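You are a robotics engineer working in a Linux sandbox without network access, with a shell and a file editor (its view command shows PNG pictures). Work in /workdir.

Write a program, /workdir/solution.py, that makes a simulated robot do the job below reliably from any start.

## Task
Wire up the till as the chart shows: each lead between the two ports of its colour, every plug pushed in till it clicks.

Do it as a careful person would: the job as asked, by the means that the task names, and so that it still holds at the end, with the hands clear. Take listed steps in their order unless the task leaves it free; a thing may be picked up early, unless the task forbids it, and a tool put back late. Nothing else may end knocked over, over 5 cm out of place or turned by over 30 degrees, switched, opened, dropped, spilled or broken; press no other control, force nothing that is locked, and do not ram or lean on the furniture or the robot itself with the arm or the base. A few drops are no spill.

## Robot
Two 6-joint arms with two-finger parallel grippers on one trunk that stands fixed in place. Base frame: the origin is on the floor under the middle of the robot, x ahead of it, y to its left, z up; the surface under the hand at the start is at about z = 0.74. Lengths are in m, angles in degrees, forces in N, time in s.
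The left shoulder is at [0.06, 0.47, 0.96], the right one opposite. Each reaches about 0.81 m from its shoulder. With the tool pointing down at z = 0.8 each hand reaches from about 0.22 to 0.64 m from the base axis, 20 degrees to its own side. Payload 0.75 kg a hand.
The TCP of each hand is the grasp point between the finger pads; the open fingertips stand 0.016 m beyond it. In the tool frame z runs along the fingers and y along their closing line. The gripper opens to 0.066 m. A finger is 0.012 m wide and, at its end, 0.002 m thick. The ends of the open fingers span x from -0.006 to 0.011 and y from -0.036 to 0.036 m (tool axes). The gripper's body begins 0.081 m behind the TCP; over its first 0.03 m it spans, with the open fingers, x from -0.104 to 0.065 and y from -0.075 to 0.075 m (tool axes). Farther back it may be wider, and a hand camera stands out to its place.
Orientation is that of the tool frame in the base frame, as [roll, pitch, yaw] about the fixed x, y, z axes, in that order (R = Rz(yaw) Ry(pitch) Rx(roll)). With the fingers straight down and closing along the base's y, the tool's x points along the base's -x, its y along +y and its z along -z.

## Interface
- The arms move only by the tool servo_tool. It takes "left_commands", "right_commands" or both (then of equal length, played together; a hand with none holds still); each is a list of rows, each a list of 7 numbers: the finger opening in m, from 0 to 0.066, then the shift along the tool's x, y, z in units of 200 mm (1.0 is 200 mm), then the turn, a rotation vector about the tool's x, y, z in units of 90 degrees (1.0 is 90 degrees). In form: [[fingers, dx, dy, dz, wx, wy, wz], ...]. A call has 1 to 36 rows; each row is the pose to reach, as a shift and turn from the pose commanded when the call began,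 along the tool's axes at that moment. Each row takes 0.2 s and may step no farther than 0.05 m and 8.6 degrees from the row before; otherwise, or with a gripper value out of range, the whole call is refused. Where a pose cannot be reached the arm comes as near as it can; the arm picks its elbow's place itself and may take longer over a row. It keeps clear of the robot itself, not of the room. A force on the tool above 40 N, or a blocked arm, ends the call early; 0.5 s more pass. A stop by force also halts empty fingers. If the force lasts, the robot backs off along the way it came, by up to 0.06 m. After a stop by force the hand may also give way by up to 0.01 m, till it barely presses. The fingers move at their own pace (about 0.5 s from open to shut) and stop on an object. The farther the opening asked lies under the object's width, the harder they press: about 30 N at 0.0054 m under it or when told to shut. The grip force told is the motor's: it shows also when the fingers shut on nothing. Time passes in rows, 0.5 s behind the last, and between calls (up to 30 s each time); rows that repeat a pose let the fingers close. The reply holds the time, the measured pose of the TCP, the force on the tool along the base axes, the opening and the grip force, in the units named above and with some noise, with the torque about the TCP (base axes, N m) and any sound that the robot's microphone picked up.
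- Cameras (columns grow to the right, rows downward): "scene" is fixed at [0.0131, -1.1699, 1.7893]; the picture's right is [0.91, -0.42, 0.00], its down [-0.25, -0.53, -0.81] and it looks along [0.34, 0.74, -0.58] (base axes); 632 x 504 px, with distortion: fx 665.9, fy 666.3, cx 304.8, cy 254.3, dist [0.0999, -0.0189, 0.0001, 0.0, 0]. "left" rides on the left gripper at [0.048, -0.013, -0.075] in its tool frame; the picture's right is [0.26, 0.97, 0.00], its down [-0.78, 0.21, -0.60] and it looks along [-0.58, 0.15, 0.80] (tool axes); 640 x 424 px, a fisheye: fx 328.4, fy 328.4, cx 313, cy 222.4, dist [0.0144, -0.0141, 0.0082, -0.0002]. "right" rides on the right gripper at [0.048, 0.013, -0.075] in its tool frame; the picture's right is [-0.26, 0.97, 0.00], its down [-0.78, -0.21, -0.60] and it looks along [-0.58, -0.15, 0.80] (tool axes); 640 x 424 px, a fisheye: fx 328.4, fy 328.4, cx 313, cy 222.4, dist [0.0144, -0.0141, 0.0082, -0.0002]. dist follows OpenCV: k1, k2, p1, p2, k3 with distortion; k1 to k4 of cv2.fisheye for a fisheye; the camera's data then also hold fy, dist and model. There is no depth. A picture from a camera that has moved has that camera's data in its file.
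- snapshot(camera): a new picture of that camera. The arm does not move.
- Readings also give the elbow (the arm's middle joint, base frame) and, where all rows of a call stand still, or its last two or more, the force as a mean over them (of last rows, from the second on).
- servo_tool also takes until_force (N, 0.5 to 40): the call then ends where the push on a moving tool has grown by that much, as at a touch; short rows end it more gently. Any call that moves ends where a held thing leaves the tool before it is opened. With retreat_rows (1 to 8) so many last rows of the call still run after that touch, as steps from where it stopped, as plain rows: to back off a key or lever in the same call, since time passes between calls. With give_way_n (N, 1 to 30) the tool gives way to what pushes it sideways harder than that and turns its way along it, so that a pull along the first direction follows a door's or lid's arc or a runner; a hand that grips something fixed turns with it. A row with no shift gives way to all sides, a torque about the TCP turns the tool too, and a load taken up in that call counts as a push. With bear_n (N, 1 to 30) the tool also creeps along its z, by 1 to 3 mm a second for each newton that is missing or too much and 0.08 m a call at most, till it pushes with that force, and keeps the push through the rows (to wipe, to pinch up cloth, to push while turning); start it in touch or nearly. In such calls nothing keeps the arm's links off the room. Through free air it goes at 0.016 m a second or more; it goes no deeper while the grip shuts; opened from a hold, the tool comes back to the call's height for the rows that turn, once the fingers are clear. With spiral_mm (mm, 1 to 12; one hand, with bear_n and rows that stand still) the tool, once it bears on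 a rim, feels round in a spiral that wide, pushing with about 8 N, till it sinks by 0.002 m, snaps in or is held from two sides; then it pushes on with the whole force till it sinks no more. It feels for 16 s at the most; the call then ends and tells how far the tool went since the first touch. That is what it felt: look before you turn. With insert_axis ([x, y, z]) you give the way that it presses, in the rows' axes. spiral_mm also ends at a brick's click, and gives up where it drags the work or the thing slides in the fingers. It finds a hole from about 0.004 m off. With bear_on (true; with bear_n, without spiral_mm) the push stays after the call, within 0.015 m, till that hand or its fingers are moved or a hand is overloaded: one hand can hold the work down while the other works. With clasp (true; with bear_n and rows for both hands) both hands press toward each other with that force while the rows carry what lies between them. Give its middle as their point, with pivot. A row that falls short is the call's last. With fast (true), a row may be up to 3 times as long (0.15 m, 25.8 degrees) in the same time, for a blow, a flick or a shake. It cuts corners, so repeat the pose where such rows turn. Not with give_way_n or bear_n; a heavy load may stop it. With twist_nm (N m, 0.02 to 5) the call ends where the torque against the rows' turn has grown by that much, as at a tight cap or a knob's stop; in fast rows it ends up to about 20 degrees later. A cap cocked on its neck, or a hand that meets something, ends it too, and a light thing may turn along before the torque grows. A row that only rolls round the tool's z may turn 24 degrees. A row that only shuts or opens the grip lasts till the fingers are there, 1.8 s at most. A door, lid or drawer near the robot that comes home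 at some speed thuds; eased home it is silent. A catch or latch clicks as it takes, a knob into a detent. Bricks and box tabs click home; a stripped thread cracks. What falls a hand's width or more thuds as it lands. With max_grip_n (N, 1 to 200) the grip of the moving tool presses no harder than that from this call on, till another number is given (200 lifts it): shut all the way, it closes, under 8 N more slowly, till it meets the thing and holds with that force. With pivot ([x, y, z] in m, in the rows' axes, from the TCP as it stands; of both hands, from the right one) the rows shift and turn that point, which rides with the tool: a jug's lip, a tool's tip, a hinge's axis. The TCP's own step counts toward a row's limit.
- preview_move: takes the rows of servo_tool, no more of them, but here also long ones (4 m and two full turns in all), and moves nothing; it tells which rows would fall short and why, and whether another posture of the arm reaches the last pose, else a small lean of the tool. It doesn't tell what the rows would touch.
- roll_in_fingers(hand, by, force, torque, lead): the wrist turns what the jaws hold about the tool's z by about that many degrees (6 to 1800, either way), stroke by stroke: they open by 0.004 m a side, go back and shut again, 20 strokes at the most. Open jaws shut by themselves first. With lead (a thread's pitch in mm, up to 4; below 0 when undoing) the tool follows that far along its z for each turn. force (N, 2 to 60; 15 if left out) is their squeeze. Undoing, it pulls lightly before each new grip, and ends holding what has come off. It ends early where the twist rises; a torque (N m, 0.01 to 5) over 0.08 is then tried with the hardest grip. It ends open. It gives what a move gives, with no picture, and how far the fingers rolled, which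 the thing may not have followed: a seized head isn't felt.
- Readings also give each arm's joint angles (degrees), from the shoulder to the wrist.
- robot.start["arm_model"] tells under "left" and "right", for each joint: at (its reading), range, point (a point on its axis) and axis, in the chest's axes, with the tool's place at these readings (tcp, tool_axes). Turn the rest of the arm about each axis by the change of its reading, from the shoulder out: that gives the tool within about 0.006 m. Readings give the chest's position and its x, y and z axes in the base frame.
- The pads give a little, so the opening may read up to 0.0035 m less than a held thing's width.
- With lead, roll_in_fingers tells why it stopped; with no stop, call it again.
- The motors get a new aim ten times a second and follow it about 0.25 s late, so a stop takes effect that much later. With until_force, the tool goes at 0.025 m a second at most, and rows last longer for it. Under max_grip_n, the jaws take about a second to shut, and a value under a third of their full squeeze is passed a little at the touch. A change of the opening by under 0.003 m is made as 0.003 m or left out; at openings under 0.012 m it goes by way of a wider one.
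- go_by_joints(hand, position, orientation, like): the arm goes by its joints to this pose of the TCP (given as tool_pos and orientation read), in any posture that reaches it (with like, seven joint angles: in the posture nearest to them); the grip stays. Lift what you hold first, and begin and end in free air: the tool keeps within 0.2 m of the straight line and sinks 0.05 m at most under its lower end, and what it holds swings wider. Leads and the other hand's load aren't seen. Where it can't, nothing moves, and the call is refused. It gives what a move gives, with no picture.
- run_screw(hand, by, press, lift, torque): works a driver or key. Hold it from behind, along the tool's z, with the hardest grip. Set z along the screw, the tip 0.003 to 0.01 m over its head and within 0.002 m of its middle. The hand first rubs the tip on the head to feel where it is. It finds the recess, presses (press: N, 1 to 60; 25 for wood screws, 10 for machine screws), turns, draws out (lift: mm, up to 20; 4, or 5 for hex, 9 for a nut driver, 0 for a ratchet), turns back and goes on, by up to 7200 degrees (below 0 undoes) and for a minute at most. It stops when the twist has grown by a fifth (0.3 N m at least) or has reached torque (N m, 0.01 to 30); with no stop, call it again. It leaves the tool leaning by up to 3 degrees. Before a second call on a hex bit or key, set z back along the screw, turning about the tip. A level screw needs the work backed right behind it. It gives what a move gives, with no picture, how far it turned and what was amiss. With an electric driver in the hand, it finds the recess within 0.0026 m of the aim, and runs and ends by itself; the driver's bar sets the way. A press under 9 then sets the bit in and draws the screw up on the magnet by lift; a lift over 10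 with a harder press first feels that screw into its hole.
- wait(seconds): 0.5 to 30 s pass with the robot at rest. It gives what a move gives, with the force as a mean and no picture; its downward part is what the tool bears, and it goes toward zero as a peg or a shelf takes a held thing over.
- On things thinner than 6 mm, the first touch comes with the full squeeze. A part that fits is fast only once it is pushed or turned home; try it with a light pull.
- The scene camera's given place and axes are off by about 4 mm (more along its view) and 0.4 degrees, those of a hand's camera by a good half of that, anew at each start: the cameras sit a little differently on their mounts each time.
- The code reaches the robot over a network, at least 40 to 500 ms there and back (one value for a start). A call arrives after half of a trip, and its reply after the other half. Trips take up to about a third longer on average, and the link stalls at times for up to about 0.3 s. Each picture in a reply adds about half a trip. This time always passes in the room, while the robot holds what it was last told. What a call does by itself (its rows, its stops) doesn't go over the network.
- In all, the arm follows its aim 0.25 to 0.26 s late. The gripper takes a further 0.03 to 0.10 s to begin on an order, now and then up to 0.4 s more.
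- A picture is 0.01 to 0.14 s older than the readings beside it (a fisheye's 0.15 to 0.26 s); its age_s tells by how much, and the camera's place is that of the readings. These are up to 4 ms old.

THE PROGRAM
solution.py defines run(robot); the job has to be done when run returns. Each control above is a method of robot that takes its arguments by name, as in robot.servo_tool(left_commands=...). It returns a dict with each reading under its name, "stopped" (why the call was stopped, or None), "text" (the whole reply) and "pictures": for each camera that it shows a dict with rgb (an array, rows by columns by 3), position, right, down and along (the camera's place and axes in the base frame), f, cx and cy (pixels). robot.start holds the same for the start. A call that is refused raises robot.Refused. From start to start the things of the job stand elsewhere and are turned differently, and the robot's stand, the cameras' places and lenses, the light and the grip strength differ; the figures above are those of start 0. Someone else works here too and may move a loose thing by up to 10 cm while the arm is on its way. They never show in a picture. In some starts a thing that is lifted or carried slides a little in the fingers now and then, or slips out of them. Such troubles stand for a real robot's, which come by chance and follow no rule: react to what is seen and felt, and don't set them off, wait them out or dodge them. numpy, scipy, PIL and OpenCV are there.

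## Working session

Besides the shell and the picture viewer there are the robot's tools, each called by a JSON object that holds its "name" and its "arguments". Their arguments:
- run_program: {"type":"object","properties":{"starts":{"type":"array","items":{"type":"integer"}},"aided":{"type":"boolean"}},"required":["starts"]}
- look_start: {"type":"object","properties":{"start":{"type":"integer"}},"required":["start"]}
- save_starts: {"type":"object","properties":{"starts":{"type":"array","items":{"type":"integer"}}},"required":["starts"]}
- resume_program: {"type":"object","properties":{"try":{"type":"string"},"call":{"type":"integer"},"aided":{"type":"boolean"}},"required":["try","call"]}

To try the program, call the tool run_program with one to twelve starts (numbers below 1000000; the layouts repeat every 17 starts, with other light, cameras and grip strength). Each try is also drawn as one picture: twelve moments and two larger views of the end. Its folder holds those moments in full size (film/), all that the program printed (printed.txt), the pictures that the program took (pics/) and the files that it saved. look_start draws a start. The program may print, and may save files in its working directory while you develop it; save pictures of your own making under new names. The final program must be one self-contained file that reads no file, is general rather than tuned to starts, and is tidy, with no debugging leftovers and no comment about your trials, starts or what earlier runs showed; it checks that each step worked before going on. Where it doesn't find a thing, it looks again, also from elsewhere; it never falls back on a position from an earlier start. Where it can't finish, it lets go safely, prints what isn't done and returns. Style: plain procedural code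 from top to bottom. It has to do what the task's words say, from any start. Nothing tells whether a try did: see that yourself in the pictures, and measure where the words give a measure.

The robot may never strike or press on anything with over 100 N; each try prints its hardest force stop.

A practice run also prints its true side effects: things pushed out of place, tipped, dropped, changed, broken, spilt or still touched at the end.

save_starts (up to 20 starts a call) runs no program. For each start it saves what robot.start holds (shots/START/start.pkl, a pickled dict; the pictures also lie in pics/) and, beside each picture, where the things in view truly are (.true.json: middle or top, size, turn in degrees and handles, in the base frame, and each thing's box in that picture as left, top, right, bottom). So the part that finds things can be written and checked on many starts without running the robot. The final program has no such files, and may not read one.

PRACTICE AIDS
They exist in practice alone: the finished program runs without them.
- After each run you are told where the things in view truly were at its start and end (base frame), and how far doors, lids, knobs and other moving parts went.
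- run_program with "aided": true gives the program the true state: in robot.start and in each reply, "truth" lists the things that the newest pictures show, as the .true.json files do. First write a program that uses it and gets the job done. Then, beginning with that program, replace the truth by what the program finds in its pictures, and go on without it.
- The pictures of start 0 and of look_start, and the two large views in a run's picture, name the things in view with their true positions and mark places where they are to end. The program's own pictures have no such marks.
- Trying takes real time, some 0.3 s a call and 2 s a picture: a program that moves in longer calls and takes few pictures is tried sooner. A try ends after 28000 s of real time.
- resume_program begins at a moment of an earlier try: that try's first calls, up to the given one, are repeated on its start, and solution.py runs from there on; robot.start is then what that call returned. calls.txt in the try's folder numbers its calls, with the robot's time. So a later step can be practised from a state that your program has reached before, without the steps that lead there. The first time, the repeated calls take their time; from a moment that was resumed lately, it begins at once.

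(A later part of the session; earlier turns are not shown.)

```bash
cd /workdir && grep -E "PUSH|check_port|check_load|plug_in" runs/013_start0/printed.txt | cut -c1-520 | head -50
```

```text
[36]    check_load -> True [ 1.7  0.6 12.8] tilt 25.5 side False firm True w 0.0198
[36] t=114.5 plug_in right till green room 24
[39]    check_load -> True [ 0.9  0.4 14.1] tilt 21.9 side False firm True w 0.0198
[39]    check_port -> True [ 520.  -156.7  786.8] [0.  0.  0.5] tip [-38.3   1.4   3.1]
[41]    check_load -> True [ 0.9  0.5 14. ] tilt 21.6 side False firm True w 0.0198
[41]    check_port -> True [ 519.4 -156.8  787.3] [0.  0.  0.4] tip [-25.8   0.7   1.4]
[56]    PUSH till green right [0 0] -21.4,-0.2,0.6 -17.1,-0.6,-0.2 -13.3,0.0,-0.0 -9.5,-0.2,0.5 -5.6,0.1,-0.7 -3.5,0.4,0.4 -1.6,0.3,0.2 0.3,-0.1,-0.2(0,0,0) 0.7,-0.1,-0.6(1,0,0) 0.7,-0.1,-0.6(1,1,0) 1.6,0.5,-0.6(2,1,-1) 1.8,0.6,-0.7(3,1,1) 2.2,0.3,-0.6(5,0,-1) 3.0,0.2,-0.7(6,1,-1) 3.2,0.1,-0.7(9,2,-1)
[61]    check_load -> True [ 0.9  0.5 14.1] tilt 22.4 side False firm True w 0.0198
[61]    check_port -> True [ 519.6 -156.7  787.2] [0.  0.  0.7] tip [-41.5   1.    6.3]
[63]    check_load -> True [ 1.   0.5 14. ] tilt 22.1 side False firm True w 0.0198
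[63]    check_port -> True [ 520.4 -156.9  787.2] [0.  0.  0.4] tip [-26.7   1.2   2.2]
[78]    PUSH till green right [0 0] -22.5,0.1,1.0 -18.5,0.5,0.6 -14.3,-0.3,-0.5 -10.4,0.1,-0.2 -6.1,-0.4,-0.1 -4.1,0.3,-0.0 -2.0,-0.3,-0.2 -1.1,-0.3,-0.3(0,0,0) -0.5,-0.6,-0.4(0,0,0) 0.5,0.4,-0.6(2,0,0) 0.9,0.3,-0.6(-4,-6,-1) 1.1,0.4,-0.6(2,0,-2) 1.5,0.4,-0.5(6,3,0) 2.1,0.1,-0.4(0,-6,-1) 2.4,0.1,-0.5(8,5,-1)
[83]    check_load -> True [ 1.   0.5 14. ] tilt 22.9 side False firm True w 0.0198
[83]    check_port -> True [ 519.8 -156.7  787.2] [0.  0.  0.5] tip [-40.8   1.1   7.5]
[85]    check_load -> True [ 1.2  0.5 13.8] tilt 23.8 side False firm True w 0.0198
[85]    check_port -> True [ 519.1 -156.7  787.7] [0. 0. 1.] tip [-25.4  -0.1   2.6]
[100]    PUSH till green right [0.  1.2] -20.7,0.2,1.8 -17.3,0.6,2.0 -13.0,-0.3,0.6 -9.5,-0.3,1.7 -5.8,-0.1,0.9 -3.5,0.2,0.7 -1.1,-0.2,1.4 0.1,-0.1,1.3(0,0,0) 0.8,0.1,0.9(0,0,0) 0.8,0.3,0.8(2,0,0) 0.9,0.5,0.6(3,1,-1) 1.9,0.1,-0.1(3,1,0) 2.3,-0.1,-0.1(5,1,0) 3.1,-0.2,-0.0(8,2,-2) 3.5,-0.5,0.1(9,0,0)
[105]    check_load -> True [ 1.1  0.5 14.2] tilt 26.3 side False firm True w 0.0198
[105]    check_port -> True [ 519.7 -156.9  787.2] [0.  0.  0.5] tip [-40.3   1.4   5.4]
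[107]    check_load -> True [ 1.2  0.5 14. ] tilt 26.9 side False firm True w 0.0198
[107]    check_port -> True [ 520.5 -156.8  787.1] [0.  0.  0.8] tip [-27.4  -0.4   0.5]
[121]    PUSH till green right [ 0.  -1.2] -23.2,0.2,0.2 -18.8,-0.3,-1.7 -15.2,0.6,-1.0 -11.1,-0.0,-1.1 -6.9,0.2,-1.0 -4.4,-0.6,-1.7 -2.7,0.3,-1.4 -1.0,-0.3,-1.2 -0.2,0.4,-1.0(1,1,-1) 0.1,0.5,-1.0(3,1,-2) 0.1,0.5,-1.0(5,1,-1) 1.5,0.3,-1.0(5,1,-1) 2.0,0.0,-0.9(6,-1,-1) 2.2,-0.1,-1.1(10,3,-1)
[123]    plug_in -> False
[142]    check_load -> True [ 2.2  0.6 11.5] tilt 25.6 side False firm True w 0.0198
[142] t=297.4 plug_in right scale green room 28
[145]    check_load -> True [ 1.8  0.3 12.6] tilt 24.8 side False firm True w 0.0198
[145]    check_port -> True [ 509.3 -280.1  784.5] [  0.   0. -25.] tip [-42.1   1.2   7.1]
[147]    check_load -> True [ 2.1  0.4 12.2] tilt 25.4 side False firm True w 0.0198
[147]    check_port -> True [ 510.3 -280.9  784.4] [  0.    0.  -24.6] tip [-26.5   0.6   1. ]
[163]    PUSH scale green right [0 0] -23.4,-0.1,0.8 -19.1,0.3,0.4 -15.5,-1.0,0.1 -11.3,0.1,-0.7 -7.3,-0.2,-0.1 -5.6,0.7,-0.0 -4.7,1.2,-0.3 -4.5,1.3,-0.3 -3.9,1.1,-0.4 -3.7,1.2,-0.5 -3.2,1.0,-0.5 -2.3,0.9,-0.4 -2.3,0.9,-0.3(3,2,0) -1.4,0.6,-0.6(3,-4,-2) -1.4,0.7,-0.8(6,3,-2) -1.3,0.7,-1.0(8,3,-1)
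[168]    check_load -> True [ 2.   0.4 12.1] tilt 20.1 side False firm True w 0.0198
[168]    check_port -> True [ 514.5 -283.5  782.3] [  0.    0.  -23.7] tip [-46.    2.1  11.6]
[170]    check_load -> True [ 2.   0.4 12.1] tilt 19.5 side False firm True w 0.0198
[170]    check_port -> True [ 508.7 -280.1  784.9] [  0.    0.  -24.5] tip [-19.5  -0.2  -0.8]
[182]    PUSH scale green right [0 0] -15.8,-0.5,-1.1 -11.0,-0.6,-0.3 -7.3,-0.8,0.1 -4.9,0.2,-0.7 -3.8,-0.1,-0.7 -3.5,0.1,-0.8 -2.7,0.6,-0.8 -2.1,0.9,-0.8 -2.1,0.9,-0.8(4,1,-1) -1.7,0.7,-0.8(4,0,0) -1.6,0.8,-0.8(5,0,-1) -1.2,1.1,-0.7(8,3,-1)
[187]    check_load -> True [ 1.9  0.4 12. ] tilt 15.5 side False firm True w 0.0198
[187]    check_port -> True [ 508.4 -279.4  785.3] [  0.   0. -25.] tip [-41.1  -3.1   8.6]
[189]    check_load -> True [ 2.   0.4 11.9] tilt 15.2 side False firm True w 0.0198
[189]    check_port -> True [ 508.7 -280.   784.9] [  0.    0.  -25.2] tip [-25.6   1.    4. ]
[202]    PUSH scale green right [0.  1.2] -21.5,0.5,2.4 -17.4,-0.2,1.9 -13.7,-0.8,1.2 -9.1,0.8,2.0 -5.7,0.6,1.1 -4.2,0.7,1.3 -3.6,0.7,1.3 -2.6,0.9,1.4 -2.3,1.1,1.2 -1.7,0.8,1.2(5,1,0) -1.4,0.8,1.1(4,-2,-2) -1.4,0.8,1.1(6,0,-2) -1.3,0.8,1.1(10,6,1)
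[207]    check_load -> True [ 2.   0.4 12. ] tilt 15.2 side False firm True w 0.0198
[207]    check_port -> True [ 508.4 -279.3  785.1] [  0.    0.  -25.5] tip [-40.2   0.3   5.6]
[209]    check_load -> True [ 2.   0.4 11.9] tilt 14.8 side False firm True w 0.0198
[209]    check_port -> True [ 507.6 -279.2  785.6] [  0.    0.  -25.3] tip [-25.4  -0.3  -0.1]
[222]    PUSH scale green right [ 0.  -1.2] -21.6,0.7,-0.6 -18.0,-0.4,-1.1 -13.3,0.6,-1.6 -9.4,0.5,-0.8 -5.8,-0.6,-1.3 -3.8,-0.0,-0.9 -2.6,-0.1,-1.7 -2.5,0.1,-1.6 -2.2,0.3,-1.4(5,2,-1) -2.2,0.2,-1.3(7,2,-2) -0.2,0.2,-1.3(6,0,0) 0.1,0.3,-1.4(7,0,-1) 0.2,0.3,-1.4(8,2,0)
[224]    plug_in -> False
[243]    check_load -> True [ 0.2  0.7 13.5] tilt 23.8 side False firm True w 0.0118
[243] t=474.4 plug_in left printer red room 26
[247]    check_load -> True [-0.2  1.1 14.3] tilt 22.2 side False firm True w 0.0118
[247]    check_port -> True [494.3 149.5 786.1] [ 0.   0.  -0.3] tip [-38.9  -1.5   3.8]
```

```bash
cd /workdir && ls && ls src dev runs && wc -l src/*.py && cat src/a_head.py
```

```text
__pycache__
dev
out
pics
runs
shots
solution.py
src
start0
dev:
an.py
base.py
base2.py
build.sh
cam.py
col.py
e1.py
e2.py
e3.py
e4.py
e5.py
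e6.py
e7.py
err0.py
full.py
geo.py
kin.py
lib.py
mont.py
rec.py
sheet.py
t1.py
t10.py
t11.py
t12.py
t13.py
t14.py
t15.py
t16.py
t17.py
t18.py
t19.py
t2.py
t20.py
t21.py
t22.py
t23.py
t24.py
t25.py
t3.py
t4.py
t5.py
t6.py
t7.py
t8.py
t9.py
trace.py
vis.py

runs:
002_start0
003_start0
004_start0
004_start7
005_start0
006_start0
007_start0
008_start0
009_start0
010_start0
011_start0
012_start0
013_start0

src:
a_head.py
b_vision.py
c_motion.py
d_world.py
e_plan.py
f_act.py
g_main.py
  212 src/a_head.py
  350 src/b_vision.py
  111 src/c_motion.py
  165 src/d_world.py
  140 src/e_plan.py
  244 src/f_act.py
   68 src/g_main.py
 1290 total
"""Wire up the till: each of the four leads goes between the two ports of its colour."""
import itertools

import cv2
import numpy as np
from scipy import ndimage
from scipy.optimize import least_squares
from scipy.spatial.transform import Rotation

HANDS = ("left", "right")
COLOURS = ("yellow", "red", "blue", "green")
TABLE_Z = 0.74
PORT_Z = 0.7853
RAD = np.pi / 180

# A plug's frame lies in the middle of its body: x toward the tip, y across its wide side.
BODY = {"yellow": (0.015, 0.0085, 0.0065), "red": (0.015, 0.0065, 0.0065),
        "blue": (0.015, 0.0085, 0.0065), "green": (0.015, 0.0105, 0.0065)}
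TIP = {"yellow": 0.011, "red": 0.008, "blue": 0.007, "green": 0.007}
ROUNDING = 0.0023
BOOT = (0.010, 0.0046, 0.003)  # length, radius at the body, radius at the cord

# A port's frame lies in the middle of its coloured plate: x into the device, z up.
PLATE = (0.01485, 0.01085, 0.0036)  # half width, half height, corner radius
HOLE = {"yellow": (0.0073, 0.0054, 0.0002), "red": (0.0038, 0.0039, 0.0037),
        "blue": (0.0073, 0.0037, 0.0002), "green": (0.0084, 0.0038, 0.0002)}

# The devices from left to right, as on the chart. Ports: how far left of the middle of the face they lie.
# Boxes: from and to behind the face, half width, top.
DEVICES = {"cash drawer": {"ports": {"yellow": -0.085}, "boxes": [(0, 0.285, 0.125, 0.83)]},
           "printer": {"ports": {"yellow": 0.05, "red": 0.0, "blue": -0.05},
                       "boxes": [(0, 0.18, 0.08, 0.825), (0.028, 0.18, 0.068, 0.87)]},
           "till": {"ports": {"blue": 0.07, "red": 0.0, "green": -0.07},
                    "boxes": [(0, 0.2, 0.12, 0.822), (0.1, 0.2, 0.125, 1.0)]},
           "scale": {"ports": {"green": 0.055}, "boxes": [(0, 0.2, 0.105, 0.836)]}}
DECK = (0.166, 0.833)  # front edge and top of the deck that carries the arms

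WOOD = np.array([130.0, 104.0, 72.0])
HUE = {"yellow": (41, 66, 0.55), "red": (-18, 13, 0.42),  # from, to, least saturation
       "blue": (205, 240, 0.42), "green": (110, 165, 0.36)}
TINT = {"yellow": (0, 1, -1.2), "red": (1, -1.15, 0), "blue": (-0.5, -0.5, 1), "green": (-1, 1, 0)}

# By how much each joint reads beyond its aim after turning up, and after turning down.
LAG = np.array([[-0.14, -0.55, -0.42, -0.04, -0.05, -0.1], [0.14, 1.55, 0.4, 0.04, 0.22, 0.1]]) * RAD
STIFFNESS = np.array([170, 200, 370, 75, 160, 20])  # N m per radian
JOINT_RANGE = np.array([[-170, -100, 28, -110, 10, -168], [170, 67, 170, 110, 122, 168]])

PAD = np.array([0.003, 0.0, 0.012])  # the spot between the fingertips that holds a plug, in the tool's frame
SIDE = {"left": 1, "right": -1}
ORDER = ("yellow", "green", "red", "blue")

# Where the left hand looks from (x, y, z, heading, tilt); the right hand's posts are their mirror images.
POSTS = [(0.28, 0.03, 0.96, 0, -10), (0.31, 0.02, 0.88, -10, 20), (0.33, -0.02, 0.93, 60, 0),
         (0.33, 0.28, 0.93, -60, 0), (0.31, 0.28, 0.88, 10, 20), (0.28, 0.25, 0.96, 0, -10),
         (0.3, 0.15, 0.9, 0, 25), (0.3, 0.36, 0.92, 20, 10), (0.26, 0.15, 0.93, 30, -20), (0.33, 0.14, 0.9, -30, 0)]
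# Where the tip is aimed across a port, try after try.
AIM_OFFSETS = [(0, 0), (0, 0), (0, 0.0012), (0, -0.0012), (0.0012, 0), (-0.0012, 0), (0, 0.0022), (0, -0.0022)]

ARM = {}
FACES = {}  # each device's face, as a frame like that of a port
PORTS = [{"device": name, "colour": colour, "offset": offset, "wired": False, "tries": 0}
         for name, device in DEVICES.items() for colour, offset in device["ports"].items()]
LOOSE = {colour: [] for colour in COLOURS}  # the plugs on the table, the latest seen first
CELL = 0.002
GRID = np.stack(np.meshgrid(np.arange(0.1, 0.7, CELL), np.arange(-0.6, 0.6, CELL), TABLE_Z + 0.002, indexing="ij"), -1)[:, :, 0]
CORDS = np.zeros(GRID.shape[:2], int)  # for each cell of the table: 0, or the number of the colour lying there
MISSES = []  # grips that have failed, with the pose of the plug
HEARD = []


# ---------------------------------------------------------------- geometry

def rot_x(a):
    c, s = np.cos(a), np.sin(a)
    return np.array([[1, 0, 0], [0, c, -s], [0, s, c]])


def rot_y(a):
    c, s = np.cos(a), np.sin(a)
    return np.array([[c, 0, s], [0, 1, 0], [-s, 0, c]])


def rot_z(a):
    c, s = np.cos(a), np.sin(a)
    return np.array([[c, -s, 0], [s, c, 0], [0, 0, 1]])


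def frame(place=(0, 0, 0), turn=np.eye(3)):
    pose = np.eye(4)
    pose[:3, :3], pose[:3, 3] = turn, place
    return pose


def twist_frame(twist):
    return frame(twist[:3], cv2.Rodrigues(np.array(twist[3:], float))[0])


def frame_twist(pose):
    return np.r_[pose[:3, 3], Rotation.from_matrix(pose[:3, :3]).as_rotvec()]


def inverse(pose):
    return frame(-pose[:3, 3] @ pose[:3, :3], pose[:3, :3].T)


def shifted(pose, shift):
    """The pose moved along the base axes."""
    return frame(pose[:3, 3] + shift, pose[:3, :3])


def apply(pose, points):
    return points @ pose[:3, :3].T + pose[:3, 3]


def heading(pose):
    return np.arctan2(pose[1, 0], pose[0, 0])


def gap(a, b):
    return np.linalg.norm(a[:3, 3] - b[:3, 3])


def unit(v):
    return v / (np.linalg.norm(v, axis=-1, keepdims=True) + 1e-12)


# ---------------------------------------------------------------- the arms' kinematics

def read_pose(reply, hand):
    turn = Rotation.from_euler("xyz", reply[hand + "_orientation"], degrees=True)
    return frame(reply[hand + "_tool_pos"], turn.as_matrix())


def camera_pose(picture):
    u, _, v = np.linalg.svd(np.array([picture["right"], picture["down"], picture["along"]]).T)
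    return frame(picture["position"], u @ v)


def set_up_arm(start, hand):
    model = start["arm_model"][hand]
    shoulder, elbow, wrist = np.array(model["point"])[[1, 3, 5]]
    upper = elbow - shoulder
    arm = ARM[hand] = {
        "sign": np.sign(model["axis"][0][2]),
        "shoulder": shoulder + start["chest position"],
        "upper": np.linalg.norm(upper),
        "fore": np.linalg.norm(wrist - elbow),
        "tool": np.linalg.norm(model["tcp"] - wrist),
        "crank": np.arctan2(np.hypot(*upper[:2]), upper[2]) - model["at"][1] * RAD,
        "errors": np.zeros(17),
        "gain": wood_gain(start["pictures"][hand]["rgb"]),
        "opening": 0.066,
        "width": 0.066,
        "load": None,
        "aim": read_pose(start, hand),
        "way": np.ones(6)}
    arm["mount"] = inverse(arm["aim"]) @ camera_pose(start["pictures"][hand])
    arm["joints"] = joints_for(hand, arm["aim"])


def pose_for(hand, q):
    arm = ARM[hand]
    s, turn = arm["sign"], rot_z(arm["sign"] * q[0])
    place = arm["shoulder"] + (turn @ rot_y(q[1] + arm["crank"]))[:, 2] * arm["upper"]
    turn = turn @ rot_y(q[1] + q[2])
    place = place + turn[:, 2] * arm["fore"]
    turn = turn @ rot_z(s * q[3]) @ rot_y(q[4]) @ rot_z(s * q[5])
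    return frame(place + turn[:, 2] * arm["tool"], turn)


def joints_for(hand, pose):
    """Joint angles with the elbow up; beyond its reach the arm is stretched toward the pose."""
    arm = ARM[hand]
    s, a, b = arm["sign"], arm["upper"], arm["fore"]
    wrist = pose[:3, 3] - pose[:3, 2] * arm["tool"] - arm["shoulder"]
    waist = np.arctan2(wrist[1], wrist[0])
    bend = np.arccos(np.clip((wrist @ wrist - a * a - b * b) / (2 * a * b), -1, 1))
    lean = np.arctan2(np.hypot(*wrist[:2]), wrist[2]) - np.arctan2(b * np.sin(bend), a + b * np.cos(bend))
    m = (rot_z(waist) @ rot_y(lean + bend)).T @ pose[:3, :3]
    return np.array([s * waist, lean - arm["crank"], bend + arm["crank"], s * np.arctan2(m[1, 2], m[0, 2]),
                     np.arccos(np.clip(m[2, 2], -1, 1)), s * np.arctan2(m[2, 1], -m[2, 0])])


def base_error(hand, errors):
    shoulder = frame(ARM[hand]["shoulder"])
    return shoulder @ twist_frame(np.r_[errors[12:], 0]) @ inverse(shoulder)


def true_tool(hand, q=None, errors=None):
    """Where the tool really is at these readings. The errors: 6 joint offsets, 6 of the camera's mount, 5 of the base."""
    q = ARM[hand]["joints"] if q is None else q
    errors = ARM[hand]["errors"] if errors is None else errors
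    return base_error(hand, errors) @ pose_for(hand, q + errors[:6])


def true_camera(hand, q, errors=None):
    errors = ARM[hand]["errors"] if errors is None else errors
    return true_tool(hand, q, errors) @ ARM[hand]["mount"] @ twist_frame(errors[6:12])


def jacobian(hand, point):
    """How a point in the tool's frame moves with each joint."""
    q = ARM[hand]["joints"]
    return np.array([apply(true_tool(hand, q + d), point) - apply(true_tool(hand), point) for d in np.eye(6) * 1e-5]).T / 1e-5


def readings_for(hand, pose):
    """What the joints read when the tool really is at this pose."""
    errors = ARM[hand]["errors"]
    return joints_for(hand, inverse(base_error(hand, errors)) @ pose) - errors[:6]
```

```bash
cd /workdir && cat src/b_vision.py
```

```text
# ---------------------------------------------------------------- pictures

def wood_gain(rgb):
    """Gains for red, green and blue that give the table top its usual colour."""
    hue, sat, value = cv2.split(cv2.cvtColor(np.float32(rgb) / 255, cv2.COLOR_RGB2HSV))
    wood = np.float32(rgb[(hue > 22) & (hue < 44) & (sat > 0.18) & (sat < 0.62) & (value > 0.25) & (value < 0.95)])
    return WOOD / WOOD[1] / np.median(wood / wood[:, 1:2], axis=0) if len(wood) > 2000 else np.ones(3)


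def fisheye(lens, angle):
    k, a2 = lens["dist"], angle * angle
    return 1 + a2 * (k[0] + a2 * (k[1] + a2 * (k[2] + a2 * k[3])))


def to_rays(lens, pixels):
    flat = (pixels - [lens["cx"], lens["cy"]]) / [lens["f"], lens["fy"]]
    angle = radius = np.linalg.norm(flat, axis=-1, keepdims=True)
    for _ in range(4):
        angle = radius / fisheye(lens, angle)
    return np.concatenate([unit(flat) * np.sin(angle), np.cos(angle)], axis=-1)


def to_pixels(lens, points):
    angle = np.arccos(np.clip(unit(points)[..., 2:], -1, 1))
    return unit(points[..., :2]) * angle * fisheye(lens, angle) * [lens["f"], lens["fy"]] + [lens["cx"], lens["cy"]]


def sample(image, pixels, outside=0.0):
    return ndimage.map_coordinates(np.float32(image), [pixels[..., 1], pixels[..., 0]], order=1, cval=outside)


def outline(image, mask, colour):
    """Points on the rim of a colour's patches, to a fraction of a pixel, with their outward directions."""
    rows, cols = np.nonzero(mask & ~ndimage.binary_erosion(mask, border_value=1))
    down, right = np.gradient(cv2.GaussianBlur(np.float32(mask), (0, 0), 1.2))
    out = -np.c_[right[rows, cols], down[rows, cols]]
    keep = np.linalg.norm(out, axis=1) > 0.08
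    points, out = np.c_[cols, rows][keep].astype(float), unit(out[keep])
    tint = cv2.GaussianBlur(image @ np.float32(TINT[colour]), (0, 0), 0.6)
    steps = np.linspace(-3, 3, 13)
    for _ in range(2):
        across = sample(tint, points[:, None] + steps[:, None] * out[:, None])
        low = across[:, -3:].mean(axis=1)
        rise = np.maximum(across[:, :3].mean(axis=1) - low, 1e-3)
        share = np.clip((across - low[:, None]) / rise[:, None], -0.1, 1.1)
        move = 0.5 * (share.sum(axis=1) - share[:, 0] / 2 - share[:, -1] / 2) - 3
        points = points + np.clip(move, -2, 2)[:, None] * out
    keep = (rise > 10) & (abs(move) < 0.7) & (points > 4).all(axis=1) & (points < np.array(mask.shape[::-1]) - 5).all(axis=1)
    return points[keep], out[keep]


def make_view(hand, picture):
    arm = ARM[hand]
    lens = {key: picture[key] for key in ("f", "fy", "cx", "cy", "dist")}
    image = np.float32(picture["rgb"] * arm["gain"])
    hue, sat, value = cv2.split(cv2.cvtColor(cv2.GaussianBlur(image, (0, 0), 0.7) / 255, cv2.COLOR_RGB2HSV))
    view = {"hand": hand, "lens": lens, "mask": {}, "edges": {}, "sat": sat, "value": value,
            "wood": (hue > 20) & (hue < 46) & (sat > 0.28) & (value > 0.12),
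            "joints": joints_for(hand, camera_pose(picture) @ inverse(arm["mount"]))}
    for colour, (first, last, least) in HUE.items():
        strength = sat * value * (((hue - first) % 360 < last - first) & (sat > least))
        mask = strength > np.maximum(0.07, 0.4 * cv2.dilate(strength, np.ones((11, 11))))
        points, out = outline(image, mask, colour)
        rays = to_rays(lens, points)
        view["mask"][colour] = mask
        view["edges"][colour] = rays, unit(to_rays(lens, points + out) - rays)
    view["camera"] = true_camera(hand, view["joints"])
    return view


# ---------------------------------------------------------------- fitting plugs and ports to outlines

def box_distance(points, half, rounding):
    over = abs(points) - np.array(half) + rounding
    return np.linalg.norm(np.maximum(over, 0), axis=-1) + np.minimum(over.max(axis=-1), 0) - rounding


def plug_distance(colour, points):
    behind = -points[..., 0] - BODY[colour][0]
    cone = np.hypot(points[..., 1], points[..., 2]) - BOOT[1] + (BOOT[1] - BOOT[2]) * behind / BOOT[0]
    boot = np.maximum(cone, np.maximum(behind - BOOT[0], -behind - 0.002))
    return np.minimum(box_distance(points, BODY[colour], ROUNDING), boot)


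def slope(distance, points):
    return unit(np.stack([distance(points + d) - distance(points - d) for d in np.eye(points.shape[1]) * 2e-4], axis=1))


def plug_rim(colour, eye, rays):
    """For each ray: by how much it misses the plug, where it comes nearest, and the outward direction there."""
    depth, span = -rays @ eye, 0.03
    for count in (21, 7, 7):
        trials = depth[:, None] + np.linspace(-span, span, count)
        miss = plug_distance(colour, eye + trials[..., None] * rays[:, None])
        depth, span = trials[np.arange(len(rays)), miss.argmin(axis=1)], 2 * span / (count - 1)
    points = eye + depth[:, None] * rays
    out = slope(lambda p: plug_distance(colour, p), points)
    out = unit(out - rays * np.sum(out * rays, axis=1, keepdims=True))
    on_plug = points[:, 0] > 0.002 - BODY[colour][0] - BOOT[0]
    return np.where(on_plug, miss.min(axis=1) + 0.0008 * depth, 1.0), points, out


def plate_distance(colour, points):
    return np.maximum(box_distance(points, PLATE[:2], PLATE[2]), -box_distance(points, HOLE[colour][:2], HOLE[colour][2]))


def plate_rim(colour, eye, rays):
    depth = -eye[0] / np.maximum(rays[:, 0], 1e-3)
    points = eye + depth[:, None] * rays
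    flat = np.c_[np.zeros(len(rays)), slope(lambda p: plate_distance(colour, p), points[:, 1:])]
    out = unit(np.cross(np.cross([1, 0, 0], flat), rays))
    lean = np.sum(out * flat, axis=1)
    return plate_distance(colour, points[:, 1:]) * abs(lean) - 0.0009 * depth, points, out * np.sign(lean)[:, None]


def fit(view, colour, rim, guess, spread, gates=(6, 4, 3, 2, 1.5, 1.5), start=None):
    """Moves a pose till its shape lies on the colour's outline. The spread tells how far (m) and by how
    many degrees it may be off the guess, along its own axes. Gives the pose and the length of rim matched (m)."""
    rays, outs = view["edges"][colour]
    pose = guess if start is None else start
    toward = apply(inverse(view["camera"]), pose[:3, 3])
    near = (np.linalg.norm(np.cross(rays, toward), axis=1) < 0.036) & (rays @ toward > 0)
    rays, outs = rays[near], outs[near]
    pixel = np.linalg.norm(toward) / view["lens"]["f"]
    firmness = 1 / (np.array(spread) * [1, 1, 1, RAD, RAD, RAD]) ** 2
    if len(rays) < 12:
        return pose, 0.0
    for gate in gates:
        camera = inverse(pose) @ view["camera"]
        miss, points, out = rim(colour, camera[:3, 3], rays @ camera[:3, :3].T)
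        agrees = np.sum(out * (outs @ camera[:3, :3].T), axis=1) > 0.7
        weight = agrees * np.clip(1 - (miss / pixel / gate) ** 2, 0, 1) ** 2
        rows = np.c_[out, np.cross(points, out)]
        weighted = rows.T * weight / (0.8 * pixel) ** 2
        off = frame_twist(inverse(guess) @ pose)
        pose = pose @ twist_frame(np.linalg.solve(weighted @ rows + np.diag(firmness), weighted @ miss - firmness * off))
    return pose, np.sum(weight > 0.2) * pixel


def plug_points(colour):
    """Points whose hulls make up a plug's body and its boot."""
    corners = np.array(np.meshgrid([-1, 1], [-1, 1], [-1, 1])).reshape(3, -1).T
    body = (corners[:, None] * (np.array(BODY[colour]) - 0.002 * (1 - np.eye(3)))).reshape(-1, 3)
    ring = np.array([[0, np.cos(a), np.sin(a)] for a in np.arange(8) * np.pi / 4])
    back = np.array([-BODY[colour][0], 0, 0])
    return body, np.vstack([back + ring * BOOT[1], back - [BOOT[0], 0, 0] + ring * BOOT[2]])


def lying_plug(colour, x, y, yaw, on_side):
    return frame([x, y, TABLE_Z + BODY[colour][1 if on_side else 2]], rot_z(yaw) @ rot_x(on_side * np.pi / 2))


def draw_hull(shape, pixels):
    canvas = np.zeros(shape, np.uint8)
    cv2.fillConvexPoly(canvas, cv2.convexHull(np.int32(np.round(pixels * 8))), 1, shift=3)
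    return canvas


def match_plug(view, colour, spot, free):
    """The likeliest poses of a plug lying near a spot on the table, by matching its silhouette to the free mask."""
    eye, step = view["camera"][:3, 3], 0.001
    along = unit(spot - eye)
    right = unit(np.cross(along, view["camera"][:3, 1]))
    axes = np.array([right, np.cross(along, right)])
    grid = (np.stack(np.meshgrid(np.arange(101), np.arange(101)), axis=-1) - 50) * step
    patch = sample(free, to_pixels(view["lens"], apply(inverse(view["camera"]), spot + grid @ axes)))
    found = []
    for on_side in (False, True)[:1 + (colour != "red")]:
        for yaw in np.arange(0, 360, 12) * RAD:
            pose = lying_plug(colour, *spot[:2], yaw, on_side)
            ways = [apply(pose, part) - eye for part in plug_points(colour)]
            body, boot = [draw_hull((71, 71), (w * ((spot - eye) @ along / (w @ along))[:, None]) @ axes.T / step + 35) for w in ways]
            whole = body | boot
            pattern = np.float32(whole) + 1.5 * (whole - body) - 0.8 * (cv2.dilate(whole, np.ones((7, 7))) - whole)
            _, score, _, best = cv2.minMaxLoc(cv2.matchTemplate(patch, np.float32(pattern), cv2.TM_CCORR))
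            way = spot + (np.array(best) - 15) * step @ axes - eye
            place = eye + way * (spot[2] - eye[2]) / way[2]
            found.append((score / pattern.clip(0).sum(), on_side, lying_plug(colour, *place[:2], yaw, on_side)))
    return sorted(found, key=lambda f: -f[0])


def plug_look(view, colour, pose):
    """How well a plug at this pose explains the picture: the share of its body and of its boot in its colour,
    the share of that colour where its metal tip would be, and its silhouette."""
    mask = view["mask"][colour]
    local = inverse(view["camera"]) @ pose
    body, boot = [draw_hull(mask.shape, to_pixels(view["lens"], apply(local, part))) > 0 for part in plug_points(colour)]
    return mask[body].sum() / max(body.sum(), 1), mask[boot & ~body].mean() if (boot & ~body).any() else 1.0, body | boot


def find_plugs(view, colour, rough=False):
    """The plugs of a colour that lie on the table, each as a dict with its pose. Rough: the camera's pose is still in doubt."""
    free = view["mask"][colour].copy()
    eye, turn = view["camera"][:3, 3], view["camera"][:3, :3]
    thickness = cv2.distanceTransform(np.uint8(free), cv2.DIST_L2, 5)
    rows, cols = np.nonzero((thickness > 2.5) & (thickness >= cv2.dilate(thickness, np.ones((7, 7)))))
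    rays = to_rays(view["lens"], np.c_[cols, rows].astype(float)) @ turn.T
    depth = (TABLE_Z + 0.0065 - eye[2]) / np.minimum(rays[:, 2], -1e-3)
    spots, radius = eye + rays * depth[:, None], thickness[rows, cols] * depth / view["lens"]["f"]
    likely = (radius > 0.0042) & (radius < 0.017) & (depth < 0.5) & (rays[:, 2] < -0.3) & (spots[:, 0] < 0.72)
    spread = (0.02, 0.02, 0.02, 4, 4, 20) if rough else (0.01, 0.01, 0.002, 4, 3, 20)
    plugs, tried = [], []
    for i in sorted(np.nonzero(likely)[0], key=lambda i: -radius[i]):
        if not free[rows[i], cols[i]] or any(np.linalg.norm(spots[i] - t) < 0.012 for t in tried):
            continue
        tried.append(spots[i])
        matches, fits = match_plug(view, colour, spots[i], free), []
        for score, on_side, guess in matches:
            if score < max(0.5, matches[0][0] - 0.12) or len(fits) == 4:
                break
            if any(on_side == f["on_side"] and guess[:3, 0] @ f["pose"][:3, 0] > 0.8 for f in fits):
                continue
            order = [0, 2, 1, 3, 5, 4] if on_side else range(6)
            pose, rim = fit(view, colour, plug_rim, guess, np.array(spread)[order])
            body, boot, shape = plug_look(view, colour, pose)
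            off = abs(pose[2, 3] - guess[2, 3]) / spread[2]
            fits.append({"colour": colour, "pose": pose, "on_side": on_side, "rim": rim, "filled": body, "shape": shape,
                         "merit": rim / 0.11 + body + 0.5 * boot - 0.02 * off ** 2 - 0.04 * on_side})
        best = max(fits, key=lambda f: f["merit"], default=None)
        if best and best["rim"] > 0.045 and best["filled"] > 0.7 and free[best["shape"]].mean() > 0.6:
            shape = best.pop("shape")
            free &= ~shape
            around = ndimage.binary_dilation(shape, iterations=6) & ~ndimage.binary_dilation(shape, iterations=2)
            if view["wood"][around].mean() > 0.35:
                plugs.append(best)
    return plugs


def find_ports(view, colour, rough=False):
    """The poses of the empty ports of a colour that are wholly in sight."""
    eye, turn = view["camera"][:3, 3], view["camera"][:3, :3]
    labels, _ = ndimage.label(view["mask"][colour])
    ports = []
    for label, box in enumerate(ndimage.find_objects(labels), 1):
        patch = labels[box] == label
        if not 80 < patch.sum() < 12000:
            continue
        pixels = np.argwhere(patch)[:, ::-1] + [box[1].start, box[0].start]
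        hull = cv2.convexHull(np.int32(pixels))
        area = cv2.contourArea(hull) + cv2.arcLength(hull, True) / 2
        ray = turn @ to_rays(view["lens"], pixels.mean(axis=0))
        if not 0.5 < patch.sum() / area < 0.99 or ray[0] < 0.2:
            continue
        fits = []
        for yaw in (0, -25 * RAD, 25 * RAD):
            facing = max(ray @ rot_z(yaw)[:, 0], 0.1)
            place = eye + ray * view["lens"]["f"] * np.sqrt(4 * PLATE[0] * PLATE[1] * facing / area)
            if abs(place[2] - PORT_Z) > 0.06 or not 0.3 < place[0] < 0.75:
                continue
            if not rough:
                place = eye + ray * (PORT_Z - eye[2]) / ray[2] if ray[2] < -0.25 else place
            spread = (0.03, 0.03, 0.03, 4, 4, 15) if rough else (0.02, 0.02, 0.002, 0.3, 0.3, 15)
            pose, rim = fit(view, colour, plate_rim, frame(place, rot_z(yaw)), spread, (8, 5, 3, 2, 1.5, 1.5))
            whole = (cv2.arcLength(hull, True) + 2 * np.sqrt(np.pi * max(area - patch.sum(), 0))) * gap(pose, view["camera"]) / view["lens"]["f"]
            fits.append((rim / whole, pose))
        share, pose = max(fits, key=lambda f: f[0], default=(0, None))
        if share > 0.55 and abs(pose[2, 3] - PORT_Z) < (0.04 if rough else 0.008) and plate_look(view, colour, pose):
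            ports.append(pose)
    return ports


def plate_look(view, colour, pose):
    """Whether the picture shows this colour all over the plate, but neither in its hole nor around it."""
    grid = np.array(np.meshgrid(np.linspace(-0.018, 0.018, 25), np.linspace(-0.014, 0.014, 21))).reshape(2, -1).T
    seen = sample(view["mask"][colour], to_pixels(view["lens"], apply(inverse(view["camera"]) @ pose, np.c_[np.zeros(len(grid)), grid])))
    distance, hole = plate_distance(colour, grid), box_distance(grid, HOLE[colour][:2], HOLE[colour][2]) < -0.0015
    return seen[distance < -0.0015].mean() > 0.88 and seen[hole].mean() < 0.5 and seen[(distance > 0.0015) & ~hole].mean() < 0.25


# ---------------------------------------------------------------- calibration

def group_sightings(views, rough):
    """Gathers what the views show into landmarks: (height, [(view, place in its camera's frame), ...])."""
    marks = []
    for view in views:
        view["camera"] = true_camera(view["hand"], view["joints"])
        for colour in COLOURS:
            sights = [("port", PORT_Z, pose) for pose in find_ports(view, colour, rough)]
            sights += [("plug", TABLE_Z + BODY[colour][1 if p["on_side"] else 2], p["pose"])
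                       for p in find_plugs(view, colour, rough) if p["filled"] > 0.88 and p["rim"] > 0.07]
            for kind, height, pose in sights:
                sight = (view, apply(inverse(view["camera"]), pose[:3, 3]))
                marks.append({"kind": (kind, colour), "height": height, "sights": [sight]})
    return marks


def mark_place(mark):
    return np.median([apply(true_camera(view["hand"], view["joints"]), local) for view, local in mark["sights"]], axis=0)


def merge_marks(marks, reach):
    """Joins sightings of one kind from different views, the nearest first."""
    marks = [dict(mark, place=mark_place(mark)) for mark in marks]
    while True:
        pairs = [(np.linalg.norm(a["place"] - b["place"]) / reach[a["kind"][0]], i, j)
                 for i, a in enumerate(marks) for j, b in enumerate(marks[:i])
                 if a["kind"] == b["kind"] and not any(u is v for u, _ in a["sights"] for v, _ in b["sights"])]
        if not pairs or min(pairs)[0] > 1:
            return marks
        _, i, j = min(pairs)
        other = marks.pop(i)
        marks[j]["sights"] = marks[j]["sights"] + other["sights"]
        marks[j]["place"] = mark_place(marks[j])


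def adjust(views, marks):
    """Finds the arms' errors that make all sightings of each landmark agree."""
    spread = np.r_[np.array([1, 0.7, 0.7, 3, 2, 3]) * RAD, [0.0012] * 3, [0.2 * RAD] * 3, [0.003] * 3, [0.4 * RAD] * 2]
    sights = [(k, next(i for i, v in enumerate(views) if v is view), local)
              for k, mark in enumerate(marks) for view, local in mark["sights"]]
    which, where, local = (np.array(column) for column in zip(*sights))
    heights = np.array([mark["height"] for mark in marks])
    sure = np.array([0.0005 if mark["kind"][0] == "port" else 0.001 for mark in marks])
    ranges = np.linalg.norm(local, axis=1, keepdims=True)
    ways = local / ranges

    def misfit(x):
        errors = dict(zip(HANDS, x.reshape(2, -1) * spread))
        cameras = np.array([true_camera(v["hand"], v["joints"], errors[v["hand"]]) for v in views])[where]
        places = np.einsum("nij,nj->ni", cameras[:, :3, :3], local) + cameras[:, :3, 3]
        along = np.einsum("nij,nj->ni", cameras[:, :3, :3], ways)
        outer = along[:, :, None] * along[:, None, :]
        root = (np.eye(3) - outer) / (0.0003 + 0.0015 * ranges[..., None]) + outer / (0.15 * ranges[..., None] ** 2)
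        info, pull = np.zeros((len(marks), 3, 3)), np.zeros((len(marks), 3))
        info[:, 2, 2], pull[:, 2] = 1 / sure ** 2, heights / sure ** 2
        np.add.at(info, which, root @ root)
        np.add.at(pull, which, np.einsum("nij,nj->ni", root @ root, places))
        best = np.linalg.solve(info, pull[..., None])[..., 0]
        return np.r_[np.einsum("nij,nj->ni", root, places - best[which]).ravel(), (best[:, 2] - heights) / sure, x]

    x = np.concatenate([ARM[hand]["errors"] / spread for hand in HANDS])
    for loss in ("soft_l1", "cauchy"):
        x = least_squares(misfit, x, loss=loss, f_scale=2.0, max_nfev=25).x
    for hand, errors in zip(HANDS, x.reshape(2, -1) * spread):
        ARM[hand]["errors"] = errors


def calibrate(views):
    """Works out the arms' errors from the plugs and ports in the views. Gives the landmarks."""
    sightings = group_sightings(views, True)
    adjust(views, sightings)
    adjust(views, merge_marks(sightings, {"port": 0.05, "plug": 0.015}))
    adjust(views, merge_marks(sightings, {"port": 0.03, "plug": 0.012}))
    marks = merge_marks(group_sightings(views, False), {"port": 0.02, "plug": 0.008})
    adjust(views, marks)
    for view in views:
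        view["camera"] = true_camera(view["hand"], view["joints"])
    return marks
```

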